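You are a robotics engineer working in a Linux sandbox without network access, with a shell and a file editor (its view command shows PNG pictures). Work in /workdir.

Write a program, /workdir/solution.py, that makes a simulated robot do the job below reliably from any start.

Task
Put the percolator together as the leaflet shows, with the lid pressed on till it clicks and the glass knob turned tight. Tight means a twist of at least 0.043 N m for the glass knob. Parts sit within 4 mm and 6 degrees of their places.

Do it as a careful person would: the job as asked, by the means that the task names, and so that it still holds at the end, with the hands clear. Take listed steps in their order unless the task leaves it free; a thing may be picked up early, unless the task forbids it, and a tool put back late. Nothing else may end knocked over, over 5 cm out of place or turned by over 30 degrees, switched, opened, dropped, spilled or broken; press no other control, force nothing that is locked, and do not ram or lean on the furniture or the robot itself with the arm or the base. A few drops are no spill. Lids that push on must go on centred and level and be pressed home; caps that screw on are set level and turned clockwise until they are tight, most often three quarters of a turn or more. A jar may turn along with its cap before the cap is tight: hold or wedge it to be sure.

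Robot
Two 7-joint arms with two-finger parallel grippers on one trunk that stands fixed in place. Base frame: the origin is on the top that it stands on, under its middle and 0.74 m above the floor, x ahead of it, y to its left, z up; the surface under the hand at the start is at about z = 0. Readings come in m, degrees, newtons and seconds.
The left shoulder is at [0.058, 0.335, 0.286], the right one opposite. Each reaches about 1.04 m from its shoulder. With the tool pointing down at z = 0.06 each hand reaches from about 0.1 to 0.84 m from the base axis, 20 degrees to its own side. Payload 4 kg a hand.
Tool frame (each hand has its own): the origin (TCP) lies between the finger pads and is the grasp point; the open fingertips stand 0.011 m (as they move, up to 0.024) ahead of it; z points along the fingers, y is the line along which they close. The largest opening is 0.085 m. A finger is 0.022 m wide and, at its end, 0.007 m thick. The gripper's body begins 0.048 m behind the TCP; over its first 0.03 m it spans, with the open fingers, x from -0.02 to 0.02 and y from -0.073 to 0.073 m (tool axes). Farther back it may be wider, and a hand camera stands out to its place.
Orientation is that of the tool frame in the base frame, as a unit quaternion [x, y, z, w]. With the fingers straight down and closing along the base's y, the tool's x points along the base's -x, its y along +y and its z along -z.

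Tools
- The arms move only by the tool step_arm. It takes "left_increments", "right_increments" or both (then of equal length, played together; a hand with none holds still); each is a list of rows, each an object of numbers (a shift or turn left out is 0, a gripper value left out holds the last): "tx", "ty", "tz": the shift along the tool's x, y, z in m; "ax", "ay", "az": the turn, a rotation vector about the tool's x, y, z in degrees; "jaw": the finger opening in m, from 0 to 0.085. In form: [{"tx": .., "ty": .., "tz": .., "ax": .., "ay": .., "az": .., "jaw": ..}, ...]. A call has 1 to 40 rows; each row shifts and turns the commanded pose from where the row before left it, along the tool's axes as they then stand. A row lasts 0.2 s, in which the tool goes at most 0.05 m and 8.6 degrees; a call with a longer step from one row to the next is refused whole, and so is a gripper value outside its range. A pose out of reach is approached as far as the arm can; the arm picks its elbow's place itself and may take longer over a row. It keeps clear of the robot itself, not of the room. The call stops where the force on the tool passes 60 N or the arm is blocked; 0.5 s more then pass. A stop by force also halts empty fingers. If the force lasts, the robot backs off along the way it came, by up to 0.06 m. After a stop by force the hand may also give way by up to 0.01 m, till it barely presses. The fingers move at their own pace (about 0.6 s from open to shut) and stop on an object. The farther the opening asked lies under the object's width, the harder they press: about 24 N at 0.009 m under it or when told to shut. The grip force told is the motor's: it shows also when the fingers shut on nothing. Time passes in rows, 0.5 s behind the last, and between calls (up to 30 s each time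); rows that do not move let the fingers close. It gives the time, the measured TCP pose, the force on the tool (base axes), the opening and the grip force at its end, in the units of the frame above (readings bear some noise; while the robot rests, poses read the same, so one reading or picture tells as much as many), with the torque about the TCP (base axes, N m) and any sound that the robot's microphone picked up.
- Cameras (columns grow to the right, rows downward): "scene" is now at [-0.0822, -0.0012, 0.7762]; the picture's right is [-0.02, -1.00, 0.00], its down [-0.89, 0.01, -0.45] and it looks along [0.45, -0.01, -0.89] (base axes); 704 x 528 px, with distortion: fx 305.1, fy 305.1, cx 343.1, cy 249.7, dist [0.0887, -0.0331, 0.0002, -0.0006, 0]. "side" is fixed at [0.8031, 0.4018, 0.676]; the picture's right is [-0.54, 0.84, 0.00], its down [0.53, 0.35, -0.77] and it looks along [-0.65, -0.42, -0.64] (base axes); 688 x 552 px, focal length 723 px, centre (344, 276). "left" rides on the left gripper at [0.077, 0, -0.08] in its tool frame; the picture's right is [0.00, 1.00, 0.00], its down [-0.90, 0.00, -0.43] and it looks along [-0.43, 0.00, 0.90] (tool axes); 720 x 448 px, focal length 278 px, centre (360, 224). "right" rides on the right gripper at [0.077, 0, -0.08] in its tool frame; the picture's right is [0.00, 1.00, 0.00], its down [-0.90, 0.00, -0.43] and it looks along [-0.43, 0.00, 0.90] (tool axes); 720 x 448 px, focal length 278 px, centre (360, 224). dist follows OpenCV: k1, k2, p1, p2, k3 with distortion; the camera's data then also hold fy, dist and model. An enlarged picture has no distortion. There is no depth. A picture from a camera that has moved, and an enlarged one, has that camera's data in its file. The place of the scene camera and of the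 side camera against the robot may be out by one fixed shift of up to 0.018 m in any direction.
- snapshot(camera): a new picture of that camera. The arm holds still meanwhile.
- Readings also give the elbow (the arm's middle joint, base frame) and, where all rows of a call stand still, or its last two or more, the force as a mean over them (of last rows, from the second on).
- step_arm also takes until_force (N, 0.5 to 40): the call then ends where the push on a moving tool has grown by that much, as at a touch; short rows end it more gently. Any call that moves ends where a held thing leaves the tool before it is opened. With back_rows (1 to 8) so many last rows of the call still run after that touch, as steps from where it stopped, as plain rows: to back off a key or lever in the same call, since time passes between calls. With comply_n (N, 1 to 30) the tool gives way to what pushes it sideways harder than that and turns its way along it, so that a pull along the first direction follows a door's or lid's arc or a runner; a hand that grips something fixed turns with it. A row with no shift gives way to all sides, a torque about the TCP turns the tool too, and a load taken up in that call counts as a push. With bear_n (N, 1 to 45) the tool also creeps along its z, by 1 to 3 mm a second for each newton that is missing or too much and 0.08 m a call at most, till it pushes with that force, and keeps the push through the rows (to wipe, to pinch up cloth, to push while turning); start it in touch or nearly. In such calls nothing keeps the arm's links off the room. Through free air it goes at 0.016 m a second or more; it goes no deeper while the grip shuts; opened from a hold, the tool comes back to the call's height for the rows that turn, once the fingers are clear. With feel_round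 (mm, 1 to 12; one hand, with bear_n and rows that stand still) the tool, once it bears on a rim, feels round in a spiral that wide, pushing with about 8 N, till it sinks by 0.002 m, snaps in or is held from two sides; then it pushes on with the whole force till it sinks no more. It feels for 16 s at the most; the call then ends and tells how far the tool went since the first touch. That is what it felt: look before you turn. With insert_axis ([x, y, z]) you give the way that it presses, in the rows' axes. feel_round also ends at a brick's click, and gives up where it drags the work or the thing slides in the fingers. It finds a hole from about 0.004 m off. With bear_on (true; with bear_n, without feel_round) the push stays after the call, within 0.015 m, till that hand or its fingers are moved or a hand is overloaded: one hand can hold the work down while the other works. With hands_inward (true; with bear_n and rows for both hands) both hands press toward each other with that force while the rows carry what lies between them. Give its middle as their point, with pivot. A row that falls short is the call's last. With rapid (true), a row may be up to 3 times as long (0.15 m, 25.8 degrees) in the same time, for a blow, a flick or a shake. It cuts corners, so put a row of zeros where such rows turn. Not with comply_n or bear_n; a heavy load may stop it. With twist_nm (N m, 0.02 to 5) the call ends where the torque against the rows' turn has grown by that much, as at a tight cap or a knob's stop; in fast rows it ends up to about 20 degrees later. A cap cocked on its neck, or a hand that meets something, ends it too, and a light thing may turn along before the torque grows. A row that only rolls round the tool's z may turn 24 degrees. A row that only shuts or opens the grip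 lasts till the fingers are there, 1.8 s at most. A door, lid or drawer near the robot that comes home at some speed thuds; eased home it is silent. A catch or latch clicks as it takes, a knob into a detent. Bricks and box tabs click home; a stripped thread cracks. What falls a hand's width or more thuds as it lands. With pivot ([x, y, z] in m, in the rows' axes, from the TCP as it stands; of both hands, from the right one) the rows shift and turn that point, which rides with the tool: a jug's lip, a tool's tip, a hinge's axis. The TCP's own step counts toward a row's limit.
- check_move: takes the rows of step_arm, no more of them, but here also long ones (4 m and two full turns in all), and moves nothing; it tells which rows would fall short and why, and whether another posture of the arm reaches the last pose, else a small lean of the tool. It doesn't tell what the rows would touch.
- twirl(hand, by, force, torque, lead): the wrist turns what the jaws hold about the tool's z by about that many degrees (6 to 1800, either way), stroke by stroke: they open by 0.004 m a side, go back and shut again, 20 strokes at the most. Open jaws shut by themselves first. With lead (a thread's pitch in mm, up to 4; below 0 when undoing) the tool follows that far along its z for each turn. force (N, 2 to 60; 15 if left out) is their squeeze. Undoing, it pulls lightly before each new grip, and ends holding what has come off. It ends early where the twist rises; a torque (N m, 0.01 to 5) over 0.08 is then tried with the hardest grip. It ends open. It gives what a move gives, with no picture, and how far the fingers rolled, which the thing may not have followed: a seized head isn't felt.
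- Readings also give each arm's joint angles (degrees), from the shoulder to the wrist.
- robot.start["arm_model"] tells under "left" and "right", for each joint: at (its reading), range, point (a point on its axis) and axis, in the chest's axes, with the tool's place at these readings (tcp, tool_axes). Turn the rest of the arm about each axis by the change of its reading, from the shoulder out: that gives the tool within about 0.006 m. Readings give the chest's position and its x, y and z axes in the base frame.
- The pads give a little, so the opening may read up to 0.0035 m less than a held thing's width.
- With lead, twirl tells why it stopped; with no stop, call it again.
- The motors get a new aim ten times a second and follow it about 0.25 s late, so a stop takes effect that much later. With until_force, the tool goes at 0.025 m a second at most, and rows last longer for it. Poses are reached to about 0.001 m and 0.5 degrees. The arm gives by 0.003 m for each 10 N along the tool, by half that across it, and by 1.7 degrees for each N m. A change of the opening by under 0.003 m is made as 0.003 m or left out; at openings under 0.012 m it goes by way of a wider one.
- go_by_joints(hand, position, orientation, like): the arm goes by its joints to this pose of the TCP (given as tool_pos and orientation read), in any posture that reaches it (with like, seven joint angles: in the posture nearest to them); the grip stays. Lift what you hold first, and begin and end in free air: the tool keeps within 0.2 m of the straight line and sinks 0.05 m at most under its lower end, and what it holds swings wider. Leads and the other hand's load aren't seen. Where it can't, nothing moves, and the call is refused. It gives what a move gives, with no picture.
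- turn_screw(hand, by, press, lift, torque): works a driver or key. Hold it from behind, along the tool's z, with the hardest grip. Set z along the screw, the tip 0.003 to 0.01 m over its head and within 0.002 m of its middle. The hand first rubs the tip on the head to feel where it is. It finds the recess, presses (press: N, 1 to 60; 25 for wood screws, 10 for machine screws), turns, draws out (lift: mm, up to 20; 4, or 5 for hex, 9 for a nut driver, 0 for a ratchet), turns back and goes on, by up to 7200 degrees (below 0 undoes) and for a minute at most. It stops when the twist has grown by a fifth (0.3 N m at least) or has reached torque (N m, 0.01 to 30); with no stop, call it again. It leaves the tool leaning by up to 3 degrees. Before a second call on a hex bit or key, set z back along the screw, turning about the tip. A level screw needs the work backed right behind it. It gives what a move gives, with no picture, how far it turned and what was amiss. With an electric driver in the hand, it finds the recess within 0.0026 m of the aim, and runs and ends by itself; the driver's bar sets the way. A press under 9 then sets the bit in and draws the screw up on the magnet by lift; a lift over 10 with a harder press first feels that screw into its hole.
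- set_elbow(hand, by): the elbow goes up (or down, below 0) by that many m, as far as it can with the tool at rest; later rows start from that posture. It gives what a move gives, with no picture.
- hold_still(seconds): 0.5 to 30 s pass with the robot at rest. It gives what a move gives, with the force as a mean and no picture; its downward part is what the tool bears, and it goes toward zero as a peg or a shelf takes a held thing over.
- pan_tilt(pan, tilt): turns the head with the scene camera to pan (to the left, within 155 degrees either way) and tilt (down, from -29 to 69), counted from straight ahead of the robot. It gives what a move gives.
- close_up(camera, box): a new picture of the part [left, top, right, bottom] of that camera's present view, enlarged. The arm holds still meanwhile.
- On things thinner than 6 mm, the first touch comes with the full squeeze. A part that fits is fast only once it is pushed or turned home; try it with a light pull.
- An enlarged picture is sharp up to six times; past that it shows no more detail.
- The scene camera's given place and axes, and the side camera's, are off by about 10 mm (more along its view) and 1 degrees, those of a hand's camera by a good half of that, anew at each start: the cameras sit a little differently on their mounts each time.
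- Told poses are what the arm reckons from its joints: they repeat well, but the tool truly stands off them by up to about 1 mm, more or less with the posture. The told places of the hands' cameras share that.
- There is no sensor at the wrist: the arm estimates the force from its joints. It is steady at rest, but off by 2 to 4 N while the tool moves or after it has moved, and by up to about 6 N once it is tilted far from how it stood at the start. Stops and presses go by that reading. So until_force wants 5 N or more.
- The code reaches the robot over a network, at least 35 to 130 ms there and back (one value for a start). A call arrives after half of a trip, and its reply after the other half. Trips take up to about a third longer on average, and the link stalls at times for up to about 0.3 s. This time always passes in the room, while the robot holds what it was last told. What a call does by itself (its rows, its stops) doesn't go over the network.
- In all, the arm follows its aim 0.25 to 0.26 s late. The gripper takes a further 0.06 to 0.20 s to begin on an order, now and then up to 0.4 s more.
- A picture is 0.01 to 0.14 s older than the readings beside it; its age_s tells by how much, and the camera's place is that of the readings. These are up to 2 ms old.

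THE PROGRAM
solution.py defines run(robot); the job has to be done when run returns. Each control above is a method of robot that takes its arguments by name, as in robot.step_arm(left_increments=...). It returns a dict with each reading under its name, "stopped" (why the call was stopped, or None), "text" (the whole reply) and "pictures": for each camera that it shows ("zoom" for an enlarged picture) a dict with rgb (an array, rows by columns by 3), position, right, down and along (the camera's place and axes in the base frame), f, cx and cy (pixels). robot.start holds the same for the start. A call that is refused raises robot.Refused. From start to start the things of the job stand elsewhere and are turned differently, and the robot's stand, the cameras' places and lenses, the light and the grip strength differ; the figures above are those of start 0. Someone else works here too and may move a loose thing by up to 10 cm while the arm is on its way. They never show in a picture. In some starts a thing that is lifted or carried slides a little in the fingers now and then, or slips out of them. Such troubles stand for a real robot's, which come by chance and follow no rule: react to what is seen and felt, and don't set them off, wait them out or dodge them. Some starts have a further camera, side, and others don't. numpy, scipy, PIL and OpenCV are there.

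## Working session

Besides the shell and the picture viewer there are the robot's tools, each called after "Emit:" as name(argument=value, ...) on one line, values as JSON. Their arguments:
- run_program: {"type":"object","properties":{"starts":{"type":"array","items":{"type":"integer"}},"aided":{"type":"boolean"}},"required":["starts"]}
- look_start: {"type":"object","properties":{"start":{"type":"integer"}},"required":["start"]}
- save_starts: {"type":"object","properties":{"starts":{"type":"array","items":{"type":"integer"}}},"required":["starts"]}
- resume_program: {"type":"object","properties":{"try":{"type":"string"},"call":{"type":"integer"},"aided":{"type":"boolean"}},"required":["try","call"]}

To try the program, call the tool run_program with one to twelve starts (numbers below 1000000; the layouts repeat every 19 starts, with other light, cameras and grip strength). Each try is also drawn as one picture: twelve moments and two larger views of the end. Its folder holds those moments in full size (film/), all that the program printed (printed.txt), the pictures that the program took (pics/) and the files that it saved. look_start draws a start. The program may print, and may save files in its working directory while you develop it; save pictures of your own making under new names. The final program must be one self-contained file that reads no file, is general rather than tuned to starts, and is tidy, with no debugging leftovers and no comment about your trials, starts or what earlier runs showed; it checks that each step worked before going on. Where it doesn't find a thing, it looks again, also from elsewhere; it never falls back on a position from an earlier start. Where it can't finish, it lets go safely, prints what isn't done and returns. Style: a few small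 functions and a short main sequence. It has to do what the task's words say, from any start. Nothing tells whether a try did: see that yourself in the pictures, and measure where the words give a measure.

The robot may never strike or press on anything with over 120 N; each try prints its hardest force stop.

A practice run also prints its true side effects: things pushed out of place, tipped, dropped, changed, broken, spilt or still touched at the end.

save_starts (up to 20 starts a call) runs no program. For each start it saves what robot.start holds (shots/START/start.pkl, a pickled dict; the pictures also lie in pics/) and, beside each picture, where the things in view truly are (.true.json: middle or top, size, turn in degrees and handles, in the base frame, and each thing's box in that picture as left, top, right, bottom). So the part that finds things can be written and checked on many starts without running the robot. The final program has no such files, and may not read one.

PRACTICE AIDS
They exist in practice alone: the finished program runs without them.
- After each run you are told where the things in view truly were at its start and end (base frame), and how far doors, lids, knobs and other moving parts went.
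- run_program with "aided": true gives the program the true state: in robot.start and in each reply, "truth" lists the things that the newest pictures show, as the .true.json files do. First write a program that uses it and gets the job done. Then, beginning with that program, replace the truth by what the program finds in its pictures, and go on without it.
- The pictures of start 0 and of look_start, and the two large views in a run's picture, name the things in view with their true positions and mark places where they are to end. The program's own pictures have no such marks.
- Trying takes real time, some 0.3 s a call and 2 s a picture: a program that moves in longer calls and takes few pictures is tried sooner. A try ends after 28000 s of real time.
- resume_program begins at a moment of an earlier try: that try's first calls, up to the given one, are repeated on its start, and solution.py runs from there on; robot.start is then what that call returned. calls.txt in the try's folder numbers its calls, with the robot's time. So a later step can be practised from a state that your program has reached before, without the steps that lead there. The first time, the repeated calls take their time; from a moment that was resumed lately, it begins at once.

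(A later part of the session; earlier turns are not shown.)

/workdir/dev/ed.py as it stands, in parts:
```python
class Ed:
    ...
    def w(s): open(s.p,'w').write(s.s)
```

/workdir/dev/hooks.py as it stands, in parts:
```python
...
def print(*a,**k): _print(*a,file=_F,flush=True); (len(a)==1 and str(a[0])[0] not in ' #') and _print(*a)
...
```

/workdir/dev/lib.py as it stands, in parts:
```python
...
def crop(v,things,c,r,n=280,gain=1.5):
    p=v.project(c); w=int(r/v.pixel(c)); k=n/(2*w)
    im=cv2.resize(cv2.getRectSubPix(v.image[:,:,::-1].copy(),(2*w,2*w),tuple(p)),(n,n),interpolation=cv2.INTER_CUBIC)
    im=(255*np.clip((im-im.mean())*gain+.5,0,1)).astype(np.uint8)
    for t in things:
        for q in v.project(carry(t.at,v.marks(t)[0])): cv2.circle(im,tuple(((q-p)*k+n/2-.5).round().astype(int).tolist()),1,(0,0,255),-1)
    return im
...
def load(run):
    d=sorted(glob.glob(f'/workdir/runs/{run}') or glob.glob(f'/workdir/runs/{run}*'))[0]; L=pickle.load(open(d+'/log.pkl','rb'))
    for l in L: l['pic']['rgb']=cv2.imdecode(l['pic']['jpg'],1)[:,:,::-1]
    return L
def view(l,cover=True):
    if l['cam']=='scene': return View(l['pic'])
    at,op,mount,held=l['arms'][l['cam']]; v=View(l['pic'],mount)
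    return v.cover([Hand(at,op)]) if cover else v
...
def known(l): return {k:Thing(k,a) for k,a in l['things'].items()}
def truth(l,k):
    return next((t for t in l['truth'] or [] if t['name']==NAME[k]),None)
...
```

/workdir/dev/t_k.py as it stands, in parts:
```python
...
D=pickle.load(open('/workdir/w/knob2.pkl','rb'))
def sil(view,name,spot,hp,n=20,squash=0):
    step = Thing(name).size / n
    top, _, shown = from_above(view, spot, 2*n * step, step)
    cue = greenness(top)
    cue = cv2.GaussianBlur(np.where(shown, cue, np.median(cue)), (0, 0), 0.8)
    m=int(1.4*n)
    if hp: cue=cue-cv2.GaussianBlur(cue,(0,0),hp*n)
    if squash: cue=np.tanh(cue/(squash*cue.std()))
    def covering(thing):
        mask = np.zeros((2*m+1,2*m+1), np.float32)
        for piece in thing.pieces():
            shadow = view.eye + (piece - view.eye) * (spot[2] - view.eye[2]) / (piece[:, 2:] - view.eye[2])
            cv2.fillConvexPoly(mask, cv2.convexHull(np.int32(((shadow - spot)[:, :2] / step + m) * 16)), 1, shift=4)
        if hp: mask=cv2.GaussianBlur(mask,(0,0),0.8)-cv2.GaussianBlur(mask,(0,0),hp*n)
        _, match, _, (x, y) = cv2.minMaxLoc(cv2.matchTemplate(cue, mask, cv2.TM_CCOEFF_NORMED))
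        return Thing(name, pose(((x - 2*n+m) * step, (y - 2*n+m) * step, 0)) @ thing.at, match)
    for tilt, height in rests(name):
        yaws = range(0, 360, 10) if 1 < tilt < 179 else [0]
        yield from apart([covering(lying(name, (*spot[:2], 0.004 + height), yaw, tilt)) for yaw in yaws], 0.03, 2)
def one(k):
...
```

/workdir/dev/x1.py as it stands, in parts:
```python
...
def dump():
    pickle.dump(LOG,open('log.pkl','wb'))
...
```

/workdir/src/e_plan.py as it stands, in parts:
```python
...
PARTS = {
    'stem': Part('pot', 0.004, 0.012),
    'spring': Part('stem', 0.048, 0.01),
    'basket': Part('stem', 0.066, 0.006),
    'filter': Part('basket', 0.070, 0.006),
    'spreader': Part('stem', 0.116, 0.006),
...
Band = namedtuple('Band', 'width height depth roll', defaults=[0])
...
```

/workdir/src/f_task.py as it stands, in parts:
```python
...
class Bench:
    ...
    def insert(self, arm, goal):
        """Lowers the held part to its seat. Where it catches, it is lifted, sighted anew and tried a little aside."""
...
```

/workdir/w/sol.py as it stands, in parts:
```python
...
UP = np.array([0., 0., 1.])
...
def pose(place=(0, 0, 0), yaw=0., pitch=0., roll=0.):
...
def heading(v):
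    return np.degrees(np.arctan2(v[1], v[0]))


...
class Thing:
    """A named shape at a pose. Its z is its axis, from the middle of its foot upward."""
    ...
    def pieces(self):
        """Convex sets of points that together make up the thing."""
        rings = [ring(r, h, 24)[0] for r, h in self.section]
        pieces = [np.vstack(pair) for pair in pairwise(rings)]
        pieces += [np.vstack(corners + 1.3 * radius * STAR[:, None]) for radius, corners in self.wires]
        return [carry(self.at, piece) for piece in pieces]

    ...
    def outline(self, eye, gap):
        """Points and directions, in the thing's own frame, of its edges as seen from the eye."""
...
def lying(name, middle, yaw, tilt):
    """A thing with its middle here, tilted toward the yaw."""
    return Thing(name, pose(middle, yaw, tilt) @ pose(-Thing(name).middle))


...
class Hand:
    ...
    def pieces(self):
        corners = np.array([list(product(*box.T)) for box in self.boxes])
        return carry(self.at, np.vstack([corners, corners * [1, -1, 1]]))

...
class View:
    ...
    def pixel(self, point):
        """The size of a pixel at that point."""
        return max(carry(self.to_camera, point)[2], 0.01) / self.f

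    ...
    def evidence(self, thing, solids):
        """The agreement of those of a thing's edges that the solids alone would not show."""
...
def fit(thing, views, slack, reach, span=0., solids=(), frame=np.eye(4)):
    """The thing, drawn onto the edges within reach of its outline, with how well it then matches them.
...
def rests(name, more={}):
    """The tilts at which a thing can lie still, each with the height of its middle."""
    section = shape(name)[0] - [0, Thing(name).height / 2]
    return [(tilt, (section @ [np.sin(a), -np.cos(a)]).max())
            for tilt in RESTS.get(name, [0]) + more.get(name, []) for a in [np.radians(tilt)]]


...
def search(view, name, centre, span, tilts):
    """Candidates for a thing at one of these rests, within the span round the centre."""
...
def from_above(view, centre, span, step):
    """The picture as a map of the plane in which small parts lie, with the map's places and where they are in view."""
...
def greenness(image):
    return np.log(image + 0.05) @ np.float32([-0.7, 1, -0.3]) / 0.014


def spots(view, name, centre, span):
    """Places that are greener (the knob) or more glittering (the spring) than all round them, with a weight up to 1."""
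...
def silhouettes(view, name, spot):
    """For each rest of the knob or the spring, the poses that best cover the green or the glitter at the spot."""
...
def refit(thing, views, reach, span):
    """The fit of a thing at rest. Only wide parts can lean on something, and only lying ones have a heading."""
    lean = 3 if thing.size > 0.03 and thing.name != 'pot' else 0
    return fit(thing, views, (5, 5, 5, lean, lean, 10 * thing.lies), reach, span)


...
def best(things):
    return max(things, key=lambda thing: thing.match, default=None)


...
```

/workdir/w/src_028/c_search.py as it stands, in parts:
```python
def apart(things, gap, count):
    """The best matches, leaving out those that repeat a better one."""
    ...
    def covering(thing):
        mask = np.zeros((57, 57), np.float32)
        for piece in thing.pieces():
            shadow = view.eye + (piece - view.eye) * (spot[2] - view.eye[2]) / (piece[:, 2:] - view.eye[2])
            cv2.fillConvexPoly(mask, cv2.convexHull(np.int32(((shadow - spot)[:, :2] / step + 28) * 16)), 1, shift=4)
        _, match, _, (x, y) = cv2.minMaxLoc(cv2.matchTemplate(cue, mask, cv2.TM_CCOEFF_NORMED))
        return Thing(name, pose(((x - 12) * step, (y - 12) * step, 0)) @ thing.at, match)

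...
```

View /workdir/w/a.png

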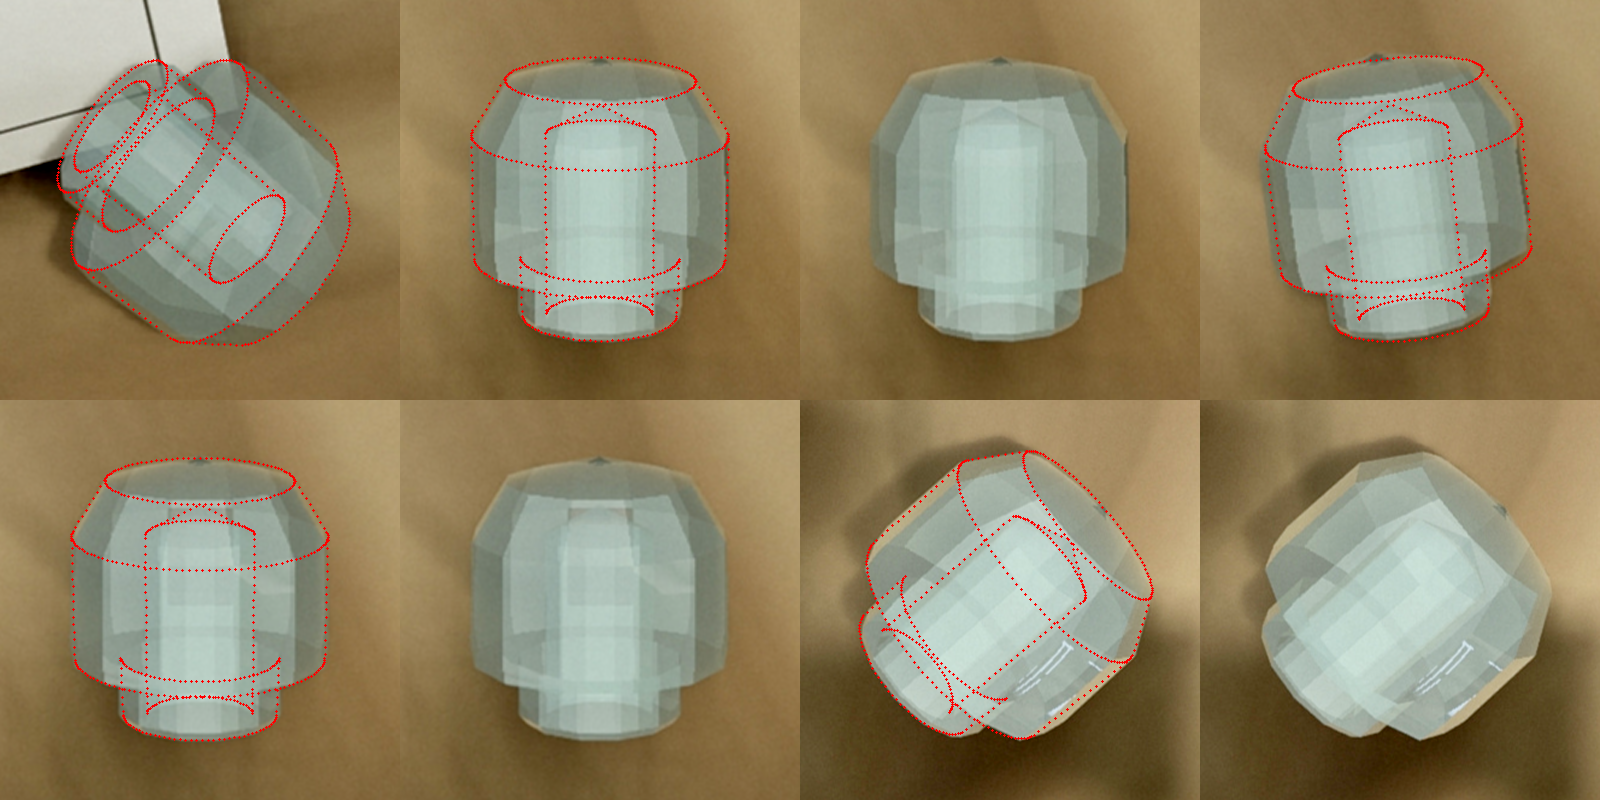

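```bash
cd /workdir/dev; export OMP_NUM_THREADS=1 OPENBLAS_NUM_THREADS=1; cat > t_k2.py <<'E'
from t_k import *
def contour(v,t,hp=0.0025):
    step=0.0003; top,_,shown=from_above(v,t.middle,100*step,step); cue=greenness(top); cue=np.where(shown,cue,np.median(cue))
    mask=np.zeros(cue.shape,np.float32)
    for piece in t.pieces():
        sh=v.eye+(piece-v.eye)*(0.016-v.eye[2])/(piece[:,2:]-v.eye[2])
        cv2.fillConvexPoly(mask,cv2.convexHull(np.int32(((sh-t.middle)[:,:2]/step+100)*16)),1,shift=4)
    f=lambda a:cv2.GaussianBlur(a,(0,0),1.5)-cv2.GaussianBlur(a,(0,0),hp/step)
    a,b=f(cue),f(mask); w=abs(b)>0.05
    a=np.tanh(a/(0.5*a[w].std()))
    return float((a*b)[w].sum()/abs(b)[w].sum())
def one2(k):
    d=dict(D[k]); d['pic']=dict(d['pic'],rgb=cv2.imdecode(d['pic']['jpg'],1)[:,:,::-1]); v=view(d); c=np.array(d['true']['centre'])
    sp=spots(v,'knob',c,0.015); out={}
    if not sp: return None
    spot=sp[0][1]
    for key,gen in (('old',lambda:silhouettes(v,'knob',spot)),('hp',lambda:sil(v,'knob',spot,0.15,30)),('edge',lambda:search(v,'knob',spot,0.005,rests('knob')))):
        t0=time.time()
        out[key]=[(round(r.tilt),heading(t.axis),r.match,t.match,contour(v,t),norm(t.middle[:2]-c[:2]),len(t.outline(v.eye,t.size/22)[0])) for r in gen() for t in [refit(r,[v],r.size/30,r.size/8)]]
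        out[key+'t']=time.time()-t0
    return out
if __name__=='__main__':
    ks=[k for k,d in enumerate(D) if (d['true']['tilt']>10 or k%3==0)]
    with Pool(2) as p: R=dict(zip(ks,p.map(one2,ks)))
    pickle.dump(R,open('/workdir/w/knobR.pkl','wb'))
E
time python3 t_k2.py; cat > t_k3.py <<'E'
from t_k import *
R=pickle.load(open('/workdir/w/knobR.pkl','rb'))
for kind in ('hover','close'):
  for keys in (['old'],['hp'],['edge'],['hp','edge'],['old','edge']):
    for a,b in ((0,1),(1,1),(2,1)):
        m=[];w=[];lv=[]
        for k,r in R.items():
            if not r or D[k]['kind']!=kind: continue
            tt=D[k]['true']['tilt']; s=np.array([(abs(x[0]-tt)<15,a*np.log(max(x[4],.01))+b*np.log(max(x[3],.01))) for key in keys for x in r[key]])
            if s[:,0].any():
                m.append(s[s[:,0]==1,1].max()-s[s[:,0]==0,1].max()); lv.append(np.exp(s[s[:,0]==1,1].max()))
                if m[-1]<0.1: w.append(f"{D[k]['run'][1:3]}.{D[k]['run'][9:]}.{D[k]['i']}t{tt}")
        m=np.array(m); print(kind,keys,a,b,'wrong',(m<0).sum(),'of',len(m),np.percentile(m,[0,5,25,50]).round(2),np.percentile(lv,[0,5,50]).round(2),w[:5])
print([np.mean([r[k+'t'] for r in R.values() if r]).round(2) for k in ('old','hp','edge')])
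E
python3 t_k3.py
```

```text
hover ['old'] 0 1 wrong 3 of 104 [-0.21  0.1   0.28  0.36] [0.33 0.42 0.66] ['23.10.99t92', '27.82.103t122', '29.120.87t122', '29.139.85t122', '29.139.109t92']
hover ['old'] 1 1 wrong 2 of 104 [-0.54  0.23  0.38  0.65] [0.19 0.32 0.51] ['23.10.99t92', '29.139.109t92', '29.139.115t92']
hover ['old'] 2 1 wrong 2 of 104 [-0.76  0.15  0.41  0.93] [0.12 0.18 0.4 ] ['22.10.97t92', '23.10.99t92', '29.139.109t92', '29.139.115t92']
hover ['hp'] 0 1 wrong 2 of 104 [-0.23  0.15  0.28  0.34] [0.12 0.43 0.67] ['22.1.88t0', '29.139.109t92']
hover ['hp'] 1 1 wrong 1 of 104 [-0.2   0.22  0.4   0.74] [0.04 0.33 0.52] ['29.139.109t92']
hover ['hp'] 2 1 wrong 1 of 104 [-0.28  0.19  0.46  0.95] [0.01 0.24 0.42] ['29.139.109t92']
hover ['edge'] 0 1 wrong 11 of 104 [-0.55 -0.21  0.26  0.35] [0.23 0.33 0.66] ['22.10.97t92', '22.10.98t92', '22.10.102t92', '22.10.218t92', '22.10.219t92']
hover ['edge'] 1 1 wrong 12 of 104 [-2.2  -1.24  0.49  0.75] [0.02 0.08 0.51] ['22.10.97t92', '22.10.102t92', '22.10.220t92', '22.10.306t92', '26.70.226t92']
hover ['edge'] 2 1 wrong 12 of 104 [-4.43 -2.4   0.53  1.01] [0.   0.02 0.39] ['22.10.97t92', '22.10.102t92', '22.10.220t92', '22.10.306t92', '26.70.226t92']
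hover ['hp', 'edge'] 0 1 wrong 1 of 104 [-0.25  0.14  0.29  0.34] [0.36 0.43 0.67] ['22.10.97t92', '22.10.98t92', '29.139.109t92']
hover ['hp', 'edge'] 1 1 wrong 1 of 104 [-0.2   0.23  0.39  0.68] [0.25 0.34 0.52] ['29.139.109t92']
hover ['hp', 'edge'] 2 1 wrong 1 of 104 [-0.28  0.21  0.46  0.87] [0.17 0.24 0.42] ['29.139.109t92']
hover ['old', 'edge'] 0 1 wrong 2 of 104 [-0.2   0.14  0.31  0.36] [0.36 0.43 0.67] ['22.10.97t92', '22.10.98t92', '23.10.99t92', '29.139.109t92', '29.139.115t92']
hover ['old', 'edge'] 1 1 wrong 2 of 104 [-0.54  0.23  0.4   0.66] [0.19 0.33 0.52] ['23.10.99t92', '29.139.109t92', '29.139.115t92']
hover ['old', 'edge'] 2 1 wrong 2 of 104 [-0.76  0.2   0.45  0.84] [0.12 0.24 0.41] ['22.10.97t92', '23.10.99t92', '29.139.109t92', '29.139.115t92']
close ['old'] 0 1 wrong 6 of 45 [-0.54 -0.25  0.34  0.48] [0.27 0.34 0.65] ['28.105.92t92', '29.120.93t92', '29.139.93t92', '29.139.110t92', '29.139.113t123']
close ['old'] 1 1 wrong 4 of 45 [-1.   -0.39  0.45  0.67] [0.11 0.19 0.48] ['28.105.92t92', '29.120.93t92', '29.139.93t92', '29.139.110t92', '29.139.113t123']
close ['old'] 2 1 wrong 4 of 45 [-1.47 -0.57  0.5   0.75] [0.04 0.11 0.33] ['26.66.203t92', '29.120.93t92', '29.139.93t92', '29.139.110t92', '29.139.113t123']
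close ['hp'] 0 1 wrong 4 of 45 [-0.56 -0.23  0.34  0.46] [0.23 0.29 0.65] ['28.105.92t92', '29.120.93t92', '29.139.110t92', '29.139.116t92']
close ['hp'] 1 1 wrong 4 of 45 [-1.22 -0.23  0.44  0.65] [0.09 0.17 0.48] ['28.105.92t92', '29.120.93t92', '29.139.110t92', '29.139.116t92']
close ['hp'] 2 1 wrong 4 of 45 [-1.76 -0.27  0.46  0.73] [0.03 0.11 0.34] ['28.105.92t92', '29.120.93t92', '29.139.110t92', '29.139.116t92']
close ['edge'] 0 1 wrong 6 of 45 [-0.81 -0.15  0.28  0.45] [0.13 0.28 0.62] ['23.6.126t92', '26.69.112t0', '28.101.105t92', '28.105.89t180', '29.120.93t92']
close ['edge'] 1 1 wrong 5 of 45 [-4.28 -0.42  0.39  0.68] [0.   0.05 0.46] ['23.6.126t92', '26.69.112t0', '28.105.89t180', '29.120.93t92', '29.139.113t123']
close ['edge'] 2 1 wrong 4 of 45 [-7.74 -0.85  0.49  0.77] [0.   0.01 0.32] ['23.6.126t92', '26.69.112t0', '28.105.89t180', '29.139.113t123']
close ['hp', 'edge'] 0 1 wrong 1 of 45 [-0.14  0.2   0.34  0.45] [0.35 0.49 0.65] ['29.120.93t92']
close ['hp', 'edge'] 1 1 wrong 1 of 45 [-0.21  0.26  0.44  0.62] [0.24 0.29 0.49] ['29.120.93t92']
close ['hp', 'edge'] 2 1 wrong 1 of 45 [-0.29  0.28  0.49  0.71] [0.16 0.17 0.35] ['29.120.93t92']
close ['old', 'edge'] 0 1 wrong 2 of 45 [-0.21  0.18  0.31  0.47] [0.36 0.46 0.66] ['29.120.93t92', '29.139.113t123']
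close ['old', 'edge'] 1 1 wrong 2 of 45 [-0.41  0.19  0.46  0.64] [0.19 0.27 0.49] ['29.120.93t92', '29.139.113t123']
close ['old', 'edge'] 2 1 wrong 2 of 45 [-0.58  0.08  0.5   0.71] [0.11 0.16 0.35] ['26.66.203t92', '29.120.93t92', '29.139.113t123']
[np.float64(0.5), np.float64(0.38), np.float64(1.05)]
real	2m26.633s
user	4m43.964s
sys	0m2.254s
```

```bash
cd /workdir/dev; export OMP_NUM_THREADS=1 OPENBLAS_NUM_THREADS=1; sed -i 's/def sil(view,name,spot,hp,n=20,squash=0):/def sil(view,name,spot,hp,n=20,squash=0,ys=10,cnt=2):/; s/range(0, 360, 10) if/range(0, 360, ys) if/; s/0.03, 2)/0.03, cnt)/' t_k.py; cat > t_k2.py <<'E'
from t_k import *
def one2(k):
    d=dict(D[k]); d['pic']=dict(d['pic'],rgb=cv2.imdecode(d['pic']['jpg'],1)[:,:,::-1]); v=view(d); c=np.array(d['true']['centre'])
    sp=spots(v,'knob',c,0.015); out={}
    if not sp: return None
    spot=sp[0][1]; S=list(sil(v,'knob',spot,0.15,30,0,10,3)); S2=list(sil(v,'knob',spot,0.1,40,1,5,3))
    f=lambda r,reach=30: refit(r,[v],r.size/reach,r.size/8)
    turn=lambda r,a: lying(r.name,r.middle,heading(r.axis)+a,r.tilt)
    for key,S_,g in (('a',S,f),('b',S,lambda r:f(r,15)),('c',S,lambda r:best(f(turn(r,a)) for a in ((-12,-6,0,6,12) if r.lies else [0]))),('d',S2,f),('e',S2,lambda r:best(f(turn(r,a)) for a in ((-6,0,6) if r.lies else [0])))):
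        t0=time.time()
        out[key]=[(round(r.tilt),heading(t.axis),r.match,t.match) for r in S_ for t in [g(r)]]
        out[key+'t']=time.time()-t0
    return out
if __name__=='__main__':
    ks=[k for k,d in enumerate(D) if (10<d['true']['tilt']<170 or k%4==0)]
    with Pool(2) as p: R=dict(zip(ks,p.map(one2,ks)))
    pickle.dump(R,open('/workdir/w/knobR.pkl','wb'))
E
time python3 t_k2.py; cat > t_k3.py <<'E'
from t_k import *
R=pickle.load(open('/workdir/w/knobR.pkl','rb'))
for kind in ('hover','close'):
  for keys in 'abcde':
    for a,b in ((0,1),(2,1)):
        m=[];w=[];lv=[]
        for k,r in R.items():
            if not r or D[k]['kind']!=kind: continue
            tt=D[k]['true']['tilt']; s=np.array([(abs(x[0]-tt)<15,a*np.log(max(x[2],.01))+b*np.log(max(x[3],.01))) for key in keys for x in r[key]])
            if s[:,0].any():
                m.append(s[s[:,0]==1,1].max()-s[s[:,0]==0,1].max()); lv.append(np.exp(s[s[:,0]==1,1].max()/2))
                if m[-1]<0.1: w.append(f"{D[k]['run'][1:3]}.{D[k]['run'][9:]}.{D[k]['i']}t{tt}")
        m=np.array(m); print(kind,keys,a,b,'wrong',(m<0).sum(),'of',len(m),np.percentile(m,[0,5,25,50]).round(2),np.percentile(lv,[0,5,50]).round(2),w[:5])
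print([np.mean([r[k+'t'] for r in R.values() if r]).round(2) for k in 'abcde'])
E
python3 t_k3.py
```

```text
hover a 0 1 wrong 1 of 83 [-0.17  0.15  0.27  0.37] [0.62 0.65 0.77] ['29.139.109t92']
hover a 2 1 wrong 3 of 83 [-0.48  0.21  0.31  0.4 ] [0.38 0.45 0.53] ['29.139.92t92', '29.139.109t92', '29.139.115t92']
hover b 0 1 wrong 1 of 83 [-0.06  0.15  0.26  0.37] [0.65 0.65 0.77] ['22.10.98t92', '29.139.109t92']
hover b 2 1 wrong 3 of 83 [-0.3   0.21  0.3   0.4 ] [0.4  0.45 0.53] ['29.139.92t92', '29.139.109t92', '29.139.115t92']
hover c 0 1 wrong 0 of 83 [0.08 0.15 0.27 0.37] [0.64 0.66 0.77] ['29.139.109t92']
hover c 2 1 wrong 3 of 83 [-0.2   0.2   0.3   0.39] [0.4  0.45 0.53] ['29.139.92t92', '29.139.109t92', '29.139.115t92']
hover d 0 1 wrong 0 of 83 [0.07 0.16 0.28 0.37] [0.65 0.66 0.77] ['29.139.109t92']
hover d 2 1 wrong 3 of 83 [-0.14  0.09  0.28  0.44] [0.33 0.34 0.4 ] ['23.10.99t92', '26.70.156t92', '29.139.92t92', '29.139.109t92', '29.139.115t92']
hover e 0 1 wrong 0 of 83 [0.07 0.16 0.26 0.37] [0.65 0.66 0.77] ['29.139.109t92']
hover e 2 1 wrong 3 of 83 [-0.14  0.09  0.29  0.44] [0.33 0.34 0.4 ] ['23.10.99t92', '26.70.156t92', '29.139.92t92', '29.139.109t92', '29.139.115t92']
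close a 0 1 wrong 2 of 33 [-0.56 -0.03  0.3   0.45] [0.52 0.58 0.78] ['28.105.92t92', '29.120.93t92', '29.139.110t92']
close a 2 1 wrong 2 of 33 [-0.75 -0.02  0.43  0.56] [0.27 0.33 0.5 ] ['23.6.126t92', '28.105.92t92', '29.139.110t92']
close b 0 1 wrong 2 of 33 [-0.55 -0.03  0.35  0.45] [0.52 0.58 0.79] ['28.105.92t92', '29.120.93t92', '29.139.110t92']
close b 2 1 wrong 2 of 33 [-0.74 -0.03  0.43  0.56] [0.27 0.33 0.5 ] ['23.6.126t92', '28.105.92t92', '29.139.110t92']
close c 0 1 wrong 2 of 33 [-0.35 -0.04  0.36  0.44] [0.58 0.61 0.79] ['28.105.92t92', '29.120.93t92', '29.139.110t92']
close c 2 1 wrong 2 of 33 [-0.71 -0.02  0.43  0.56] [0.27 0.33 0.5 ] ['23.6.126t92', '28.105.92t92', '29.139.110t92']
close d 0 1 wrong 4 of 33 [-0.34 -0.27  0.32  0.42] [0.56 0.56 0.79] ['28.105.92t92', '29.120.93t92', '29.139.93t92', '29.139.116t92']
close d 2 1 wrong 4 of 33 [-0.32 -0.23  0.39  0.53] [0.15 0.2  0.36] ['23.6.126t92', '28.105.92t92', '29.139.93t92', '29.139.110t92', '29.139.116t92']
close e 0 1 wrong 4 of 33 [-0.33 -0.2   0.32  0.45] [0.56 0.57 0.79] ['28.105.92t92', '29.120.93t92', '29.139.93t92', '29.139.116t92']
close e 2 1 wrong 4 of 33 [-0.33 -0.26  0.36  0.57] [0.15 0.2  0.36] ['23.6.126t92', '28.105.92t92', '29.139.93t92', '29.139.110t92', '29.139.116t92']
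[np.float64(0.35), np.float64(0.43), np.float64(1.2), np.float64(0.3), np.float64(0.74)]
real	3m19.137s
user	6m24.294s
sys	0m2.543s
```

```bash
cd /workdir/dev; export OMP_NUM_THREADS=1 OPENBLAS_NUM_THREADS=1; sed -i 's/0.03, cnt)/0.03 if cnt<9 else 0, cnt)/' t_k.py; cat > t_k2.py <<'E'
from t_k import *
def one2(k):
    d=dict(D[k]); d['pic']=dict(d['pic'],rgb=cv2.imdecode(d['pic']['jpg'],1)[:,:,::-1]); v=view(d); c=np.array(d['true']['centre'])
    sp=spots(v,'knob',c,0.015); out={}
    if not sp: return None
    spot=sp[0][1]; t0=time.time(); S=list(sil(v,'knob',spot,0,20,0,6,99))
    out['f']=[(round(r.tilt),heading(t.axis),r.match,t.match) for r in S for t in [refit(r,[v],r.size/30,r.size/8)]]; out['ft']=time.time()-t0
    return out
if __name__=='__main__':
    ks=[k for k,d in enumerate(D) if (10<d['true']['tilt']<170 or k%4==0)]
    with Pool(2) as p: R=dict(zip(ks,p.map(one2,ks)))
    pickle.dump(R,open('/workdir/w/knobR.pkl','wb'))
E
time python3 t_k2.py; sed -i "s/'abcde'/'f'/g" t_k3.py; python3 t_k3.py
```

```text
hover f 0 1 wrong 0 of 83 [0.08 0.16 0.27 0.37] [0.65 0.66 0.77] ['23.10.99t92', '29.139.109t92']
hover f 2 1 wrong 0 of 83 [0.05 0.14 0.27 0.37] [0.55 0.59 0.68] ['23.10.99t92', '29.139.109t92']
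close f 0 1 wrong 0 of 33 [0.18 0.21 0.33 0.42] [0.67 0.71 0.79] []
close f 2 1 wrong 0 of 33 [0.14 0.2  0.34 0.43] [0.6  0.63 0.7 ] []
[np.float64(5.12)]
real	5m6.011s
user	9m49.346s
sys	0m1.867s
```

```bash
cd /workdir; export OMP_NUM_THREADS=1 OPENBLAS_NUM_THREADS=1; cat > w/e1.py <<'E'
import sys; sys.path.insert(0,'dev')
from ed import Ed
Ed('src/c_search.py').r('''    for tilt, height in rests(name):
        yaws = range(0, 360 if name == 'knob' else 180, 10) if 1 < tilt < 179 else [0]
        yield from apart([covering(lying(name, (*spot[:2], 0.004 + height), yaw, tilt)) for yaw in yaws], 30 * step, 3)
''','''    for tilt, height in rests(name):
        yaws = [0] if tilt in (0, 180) else range(0, 360, 6) if name == 'knob' else range(0, 180, 10)
        found = [covering(lying(name, (*spot[:2], 0.004 + height), yaw, tilt)) for yaw in yaws]
        # The knob looks much alike from all sides. From close by, its edges are left to tell its heading.
        yield from found if name == 'knob' and view.pixel(spot) < 0.0004 else apart(found, 30 * step, 3)
''').r('''def find_leaflet(wide, views):''','''def find_askew(views, seat, stack):
    """A part that has come down anyhow in or on the pot, matched by the edges that the stack alone would not show."""
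    tilts = [0, 10, 20, 30, 45] + [tilt for tilt, _ in rests(seat.name)[1:] if seat.name == 'knob']
    heights = np.arange(seat.middle[2], seat.middle[2] + 0.01 if seat.name == 'stem' else 0.175, 0.012)
    rough = search(views[0], seat.name, seat.foot, 0.03, list(product(tilts, heights)))
    found = [fit(thing, views, (5, 5, 8, 6, 6, 6), 0.002, 0.008, stack) for thing in apart(rough, 0.01, 20)]
    return best(Thing(seat.name, thing.at, min(view.evidence(thing, stack) for view in views)) for thing in found)


def find_leaflet(wide, views):''').w()
Ed('src/f_task.py').r('abs(arm.opening - band.width) > 0.004','abs(arm.opening - band.width) > 0.003').w()
Ed('src/e_plan.py').r('Band(0.0822, 0.018','Band(0.083, 0.018').w()
E
python3 w/e1.py; cd dev; cat > t_as.py <<'E'
from lib import *
def case(run,i,name,L=None):
    L=L or load(run); vs=[view(L[i-1]),view(L[i])]; K=known(L[i]); pot=K['pot']
    seat=lambda n:Thing(n,pose(pot.foot+UP*PARTS[n].seat)); stack=[pot]+[seat(n) for n in L[i]['done'] if n!=name]
    t0=time.time(); t=find_askew(vs,seat(name),stack); tr=truth(L[i],name)
    print(run,i,name,t and f'm{t.match:.2f} tilt {t.tilt:.1f} rel {((t.middle-seat(name).middle)*1e3).round(1)}',tr and (tr['tilt'],((t.middle-tr['centre'])*1e3).round(1)),f'{time.time()-t0:.0f}s',flush=True)
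    return [crop(v,[t],seat(name).middle,seat(name).size+0.014,330) for v in vs]
if __name__=='__main__':
    ims=[]
    for c in eval(sys.argv[1]): ims+=case(*c)
    while len(ims)%4: ims.append(0*ims[0])
    cv2.imwrite('/workdir/w/a.png',np.vstack([np.hstack(ims[i:i+4]) for i in range(0,len(ims),4)]))
E
python3 t_as.py "[('029_start108',83,'lid'),('029_start108',116,'lid'),('029_start139',121,'knob'),('027_start63',41,'stem'),('029_start139',80,'lid'),('029_start139',80,'knob')]"; grep -h "in_place.* lid " ../runs/02[3-9]*/dev.txt | grep -v "tt[78]$" | sed 's/.*\] \(ok\|NO\) rel \[[^,]*, [^,]*, \([^]]*\)\] ev.* t\([0-9.]*\) err.*/\1 \2 \3/' | awk '{print $1, int($2+0.5), int($3+0.5)}' | sort | uniq -c
```

```text
029_start108 83 lid m0.50 tilt 3.4 rel [1.1 0.8 6. ] (8, array([-0.5, -1.6,  2. ])) 18s
029_start108 116 lid m0.67 tilt 4.8 rel [2.2 1.4 4.6] (7, array([ 0.8, -1.5,  1.6])) 18s
029_start139 121 knob m0.46 tilt 89.7 rel [-0.3  0.6  5.5] (90, array([ 0.2, -0. ,  1.1])) 30s
027_start63 41 stem m0.24 tilt 19.6 rel [-5.3  1.1  6.6] (103, array([316.3, -75. ,  62.6])) 6s
029_start139 80 lid m0.88 tilt 0.2 rel [1.  0.1 1.7] (0, array([-0.3, -0.2,  1.7])) 18s
029_start139 80 knob m0.15 tilt 10.5 rel [ 0.  -0.8  4.6] (122, array([-172.3, -138.1,  146.2])) 18s
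     43 ok 1 0
      2 ok 1 1
     44 ok 2 0
      2 ok 2 1
      1 ok 3 0
      1 ok 3 3
      1 ok 4 4
```

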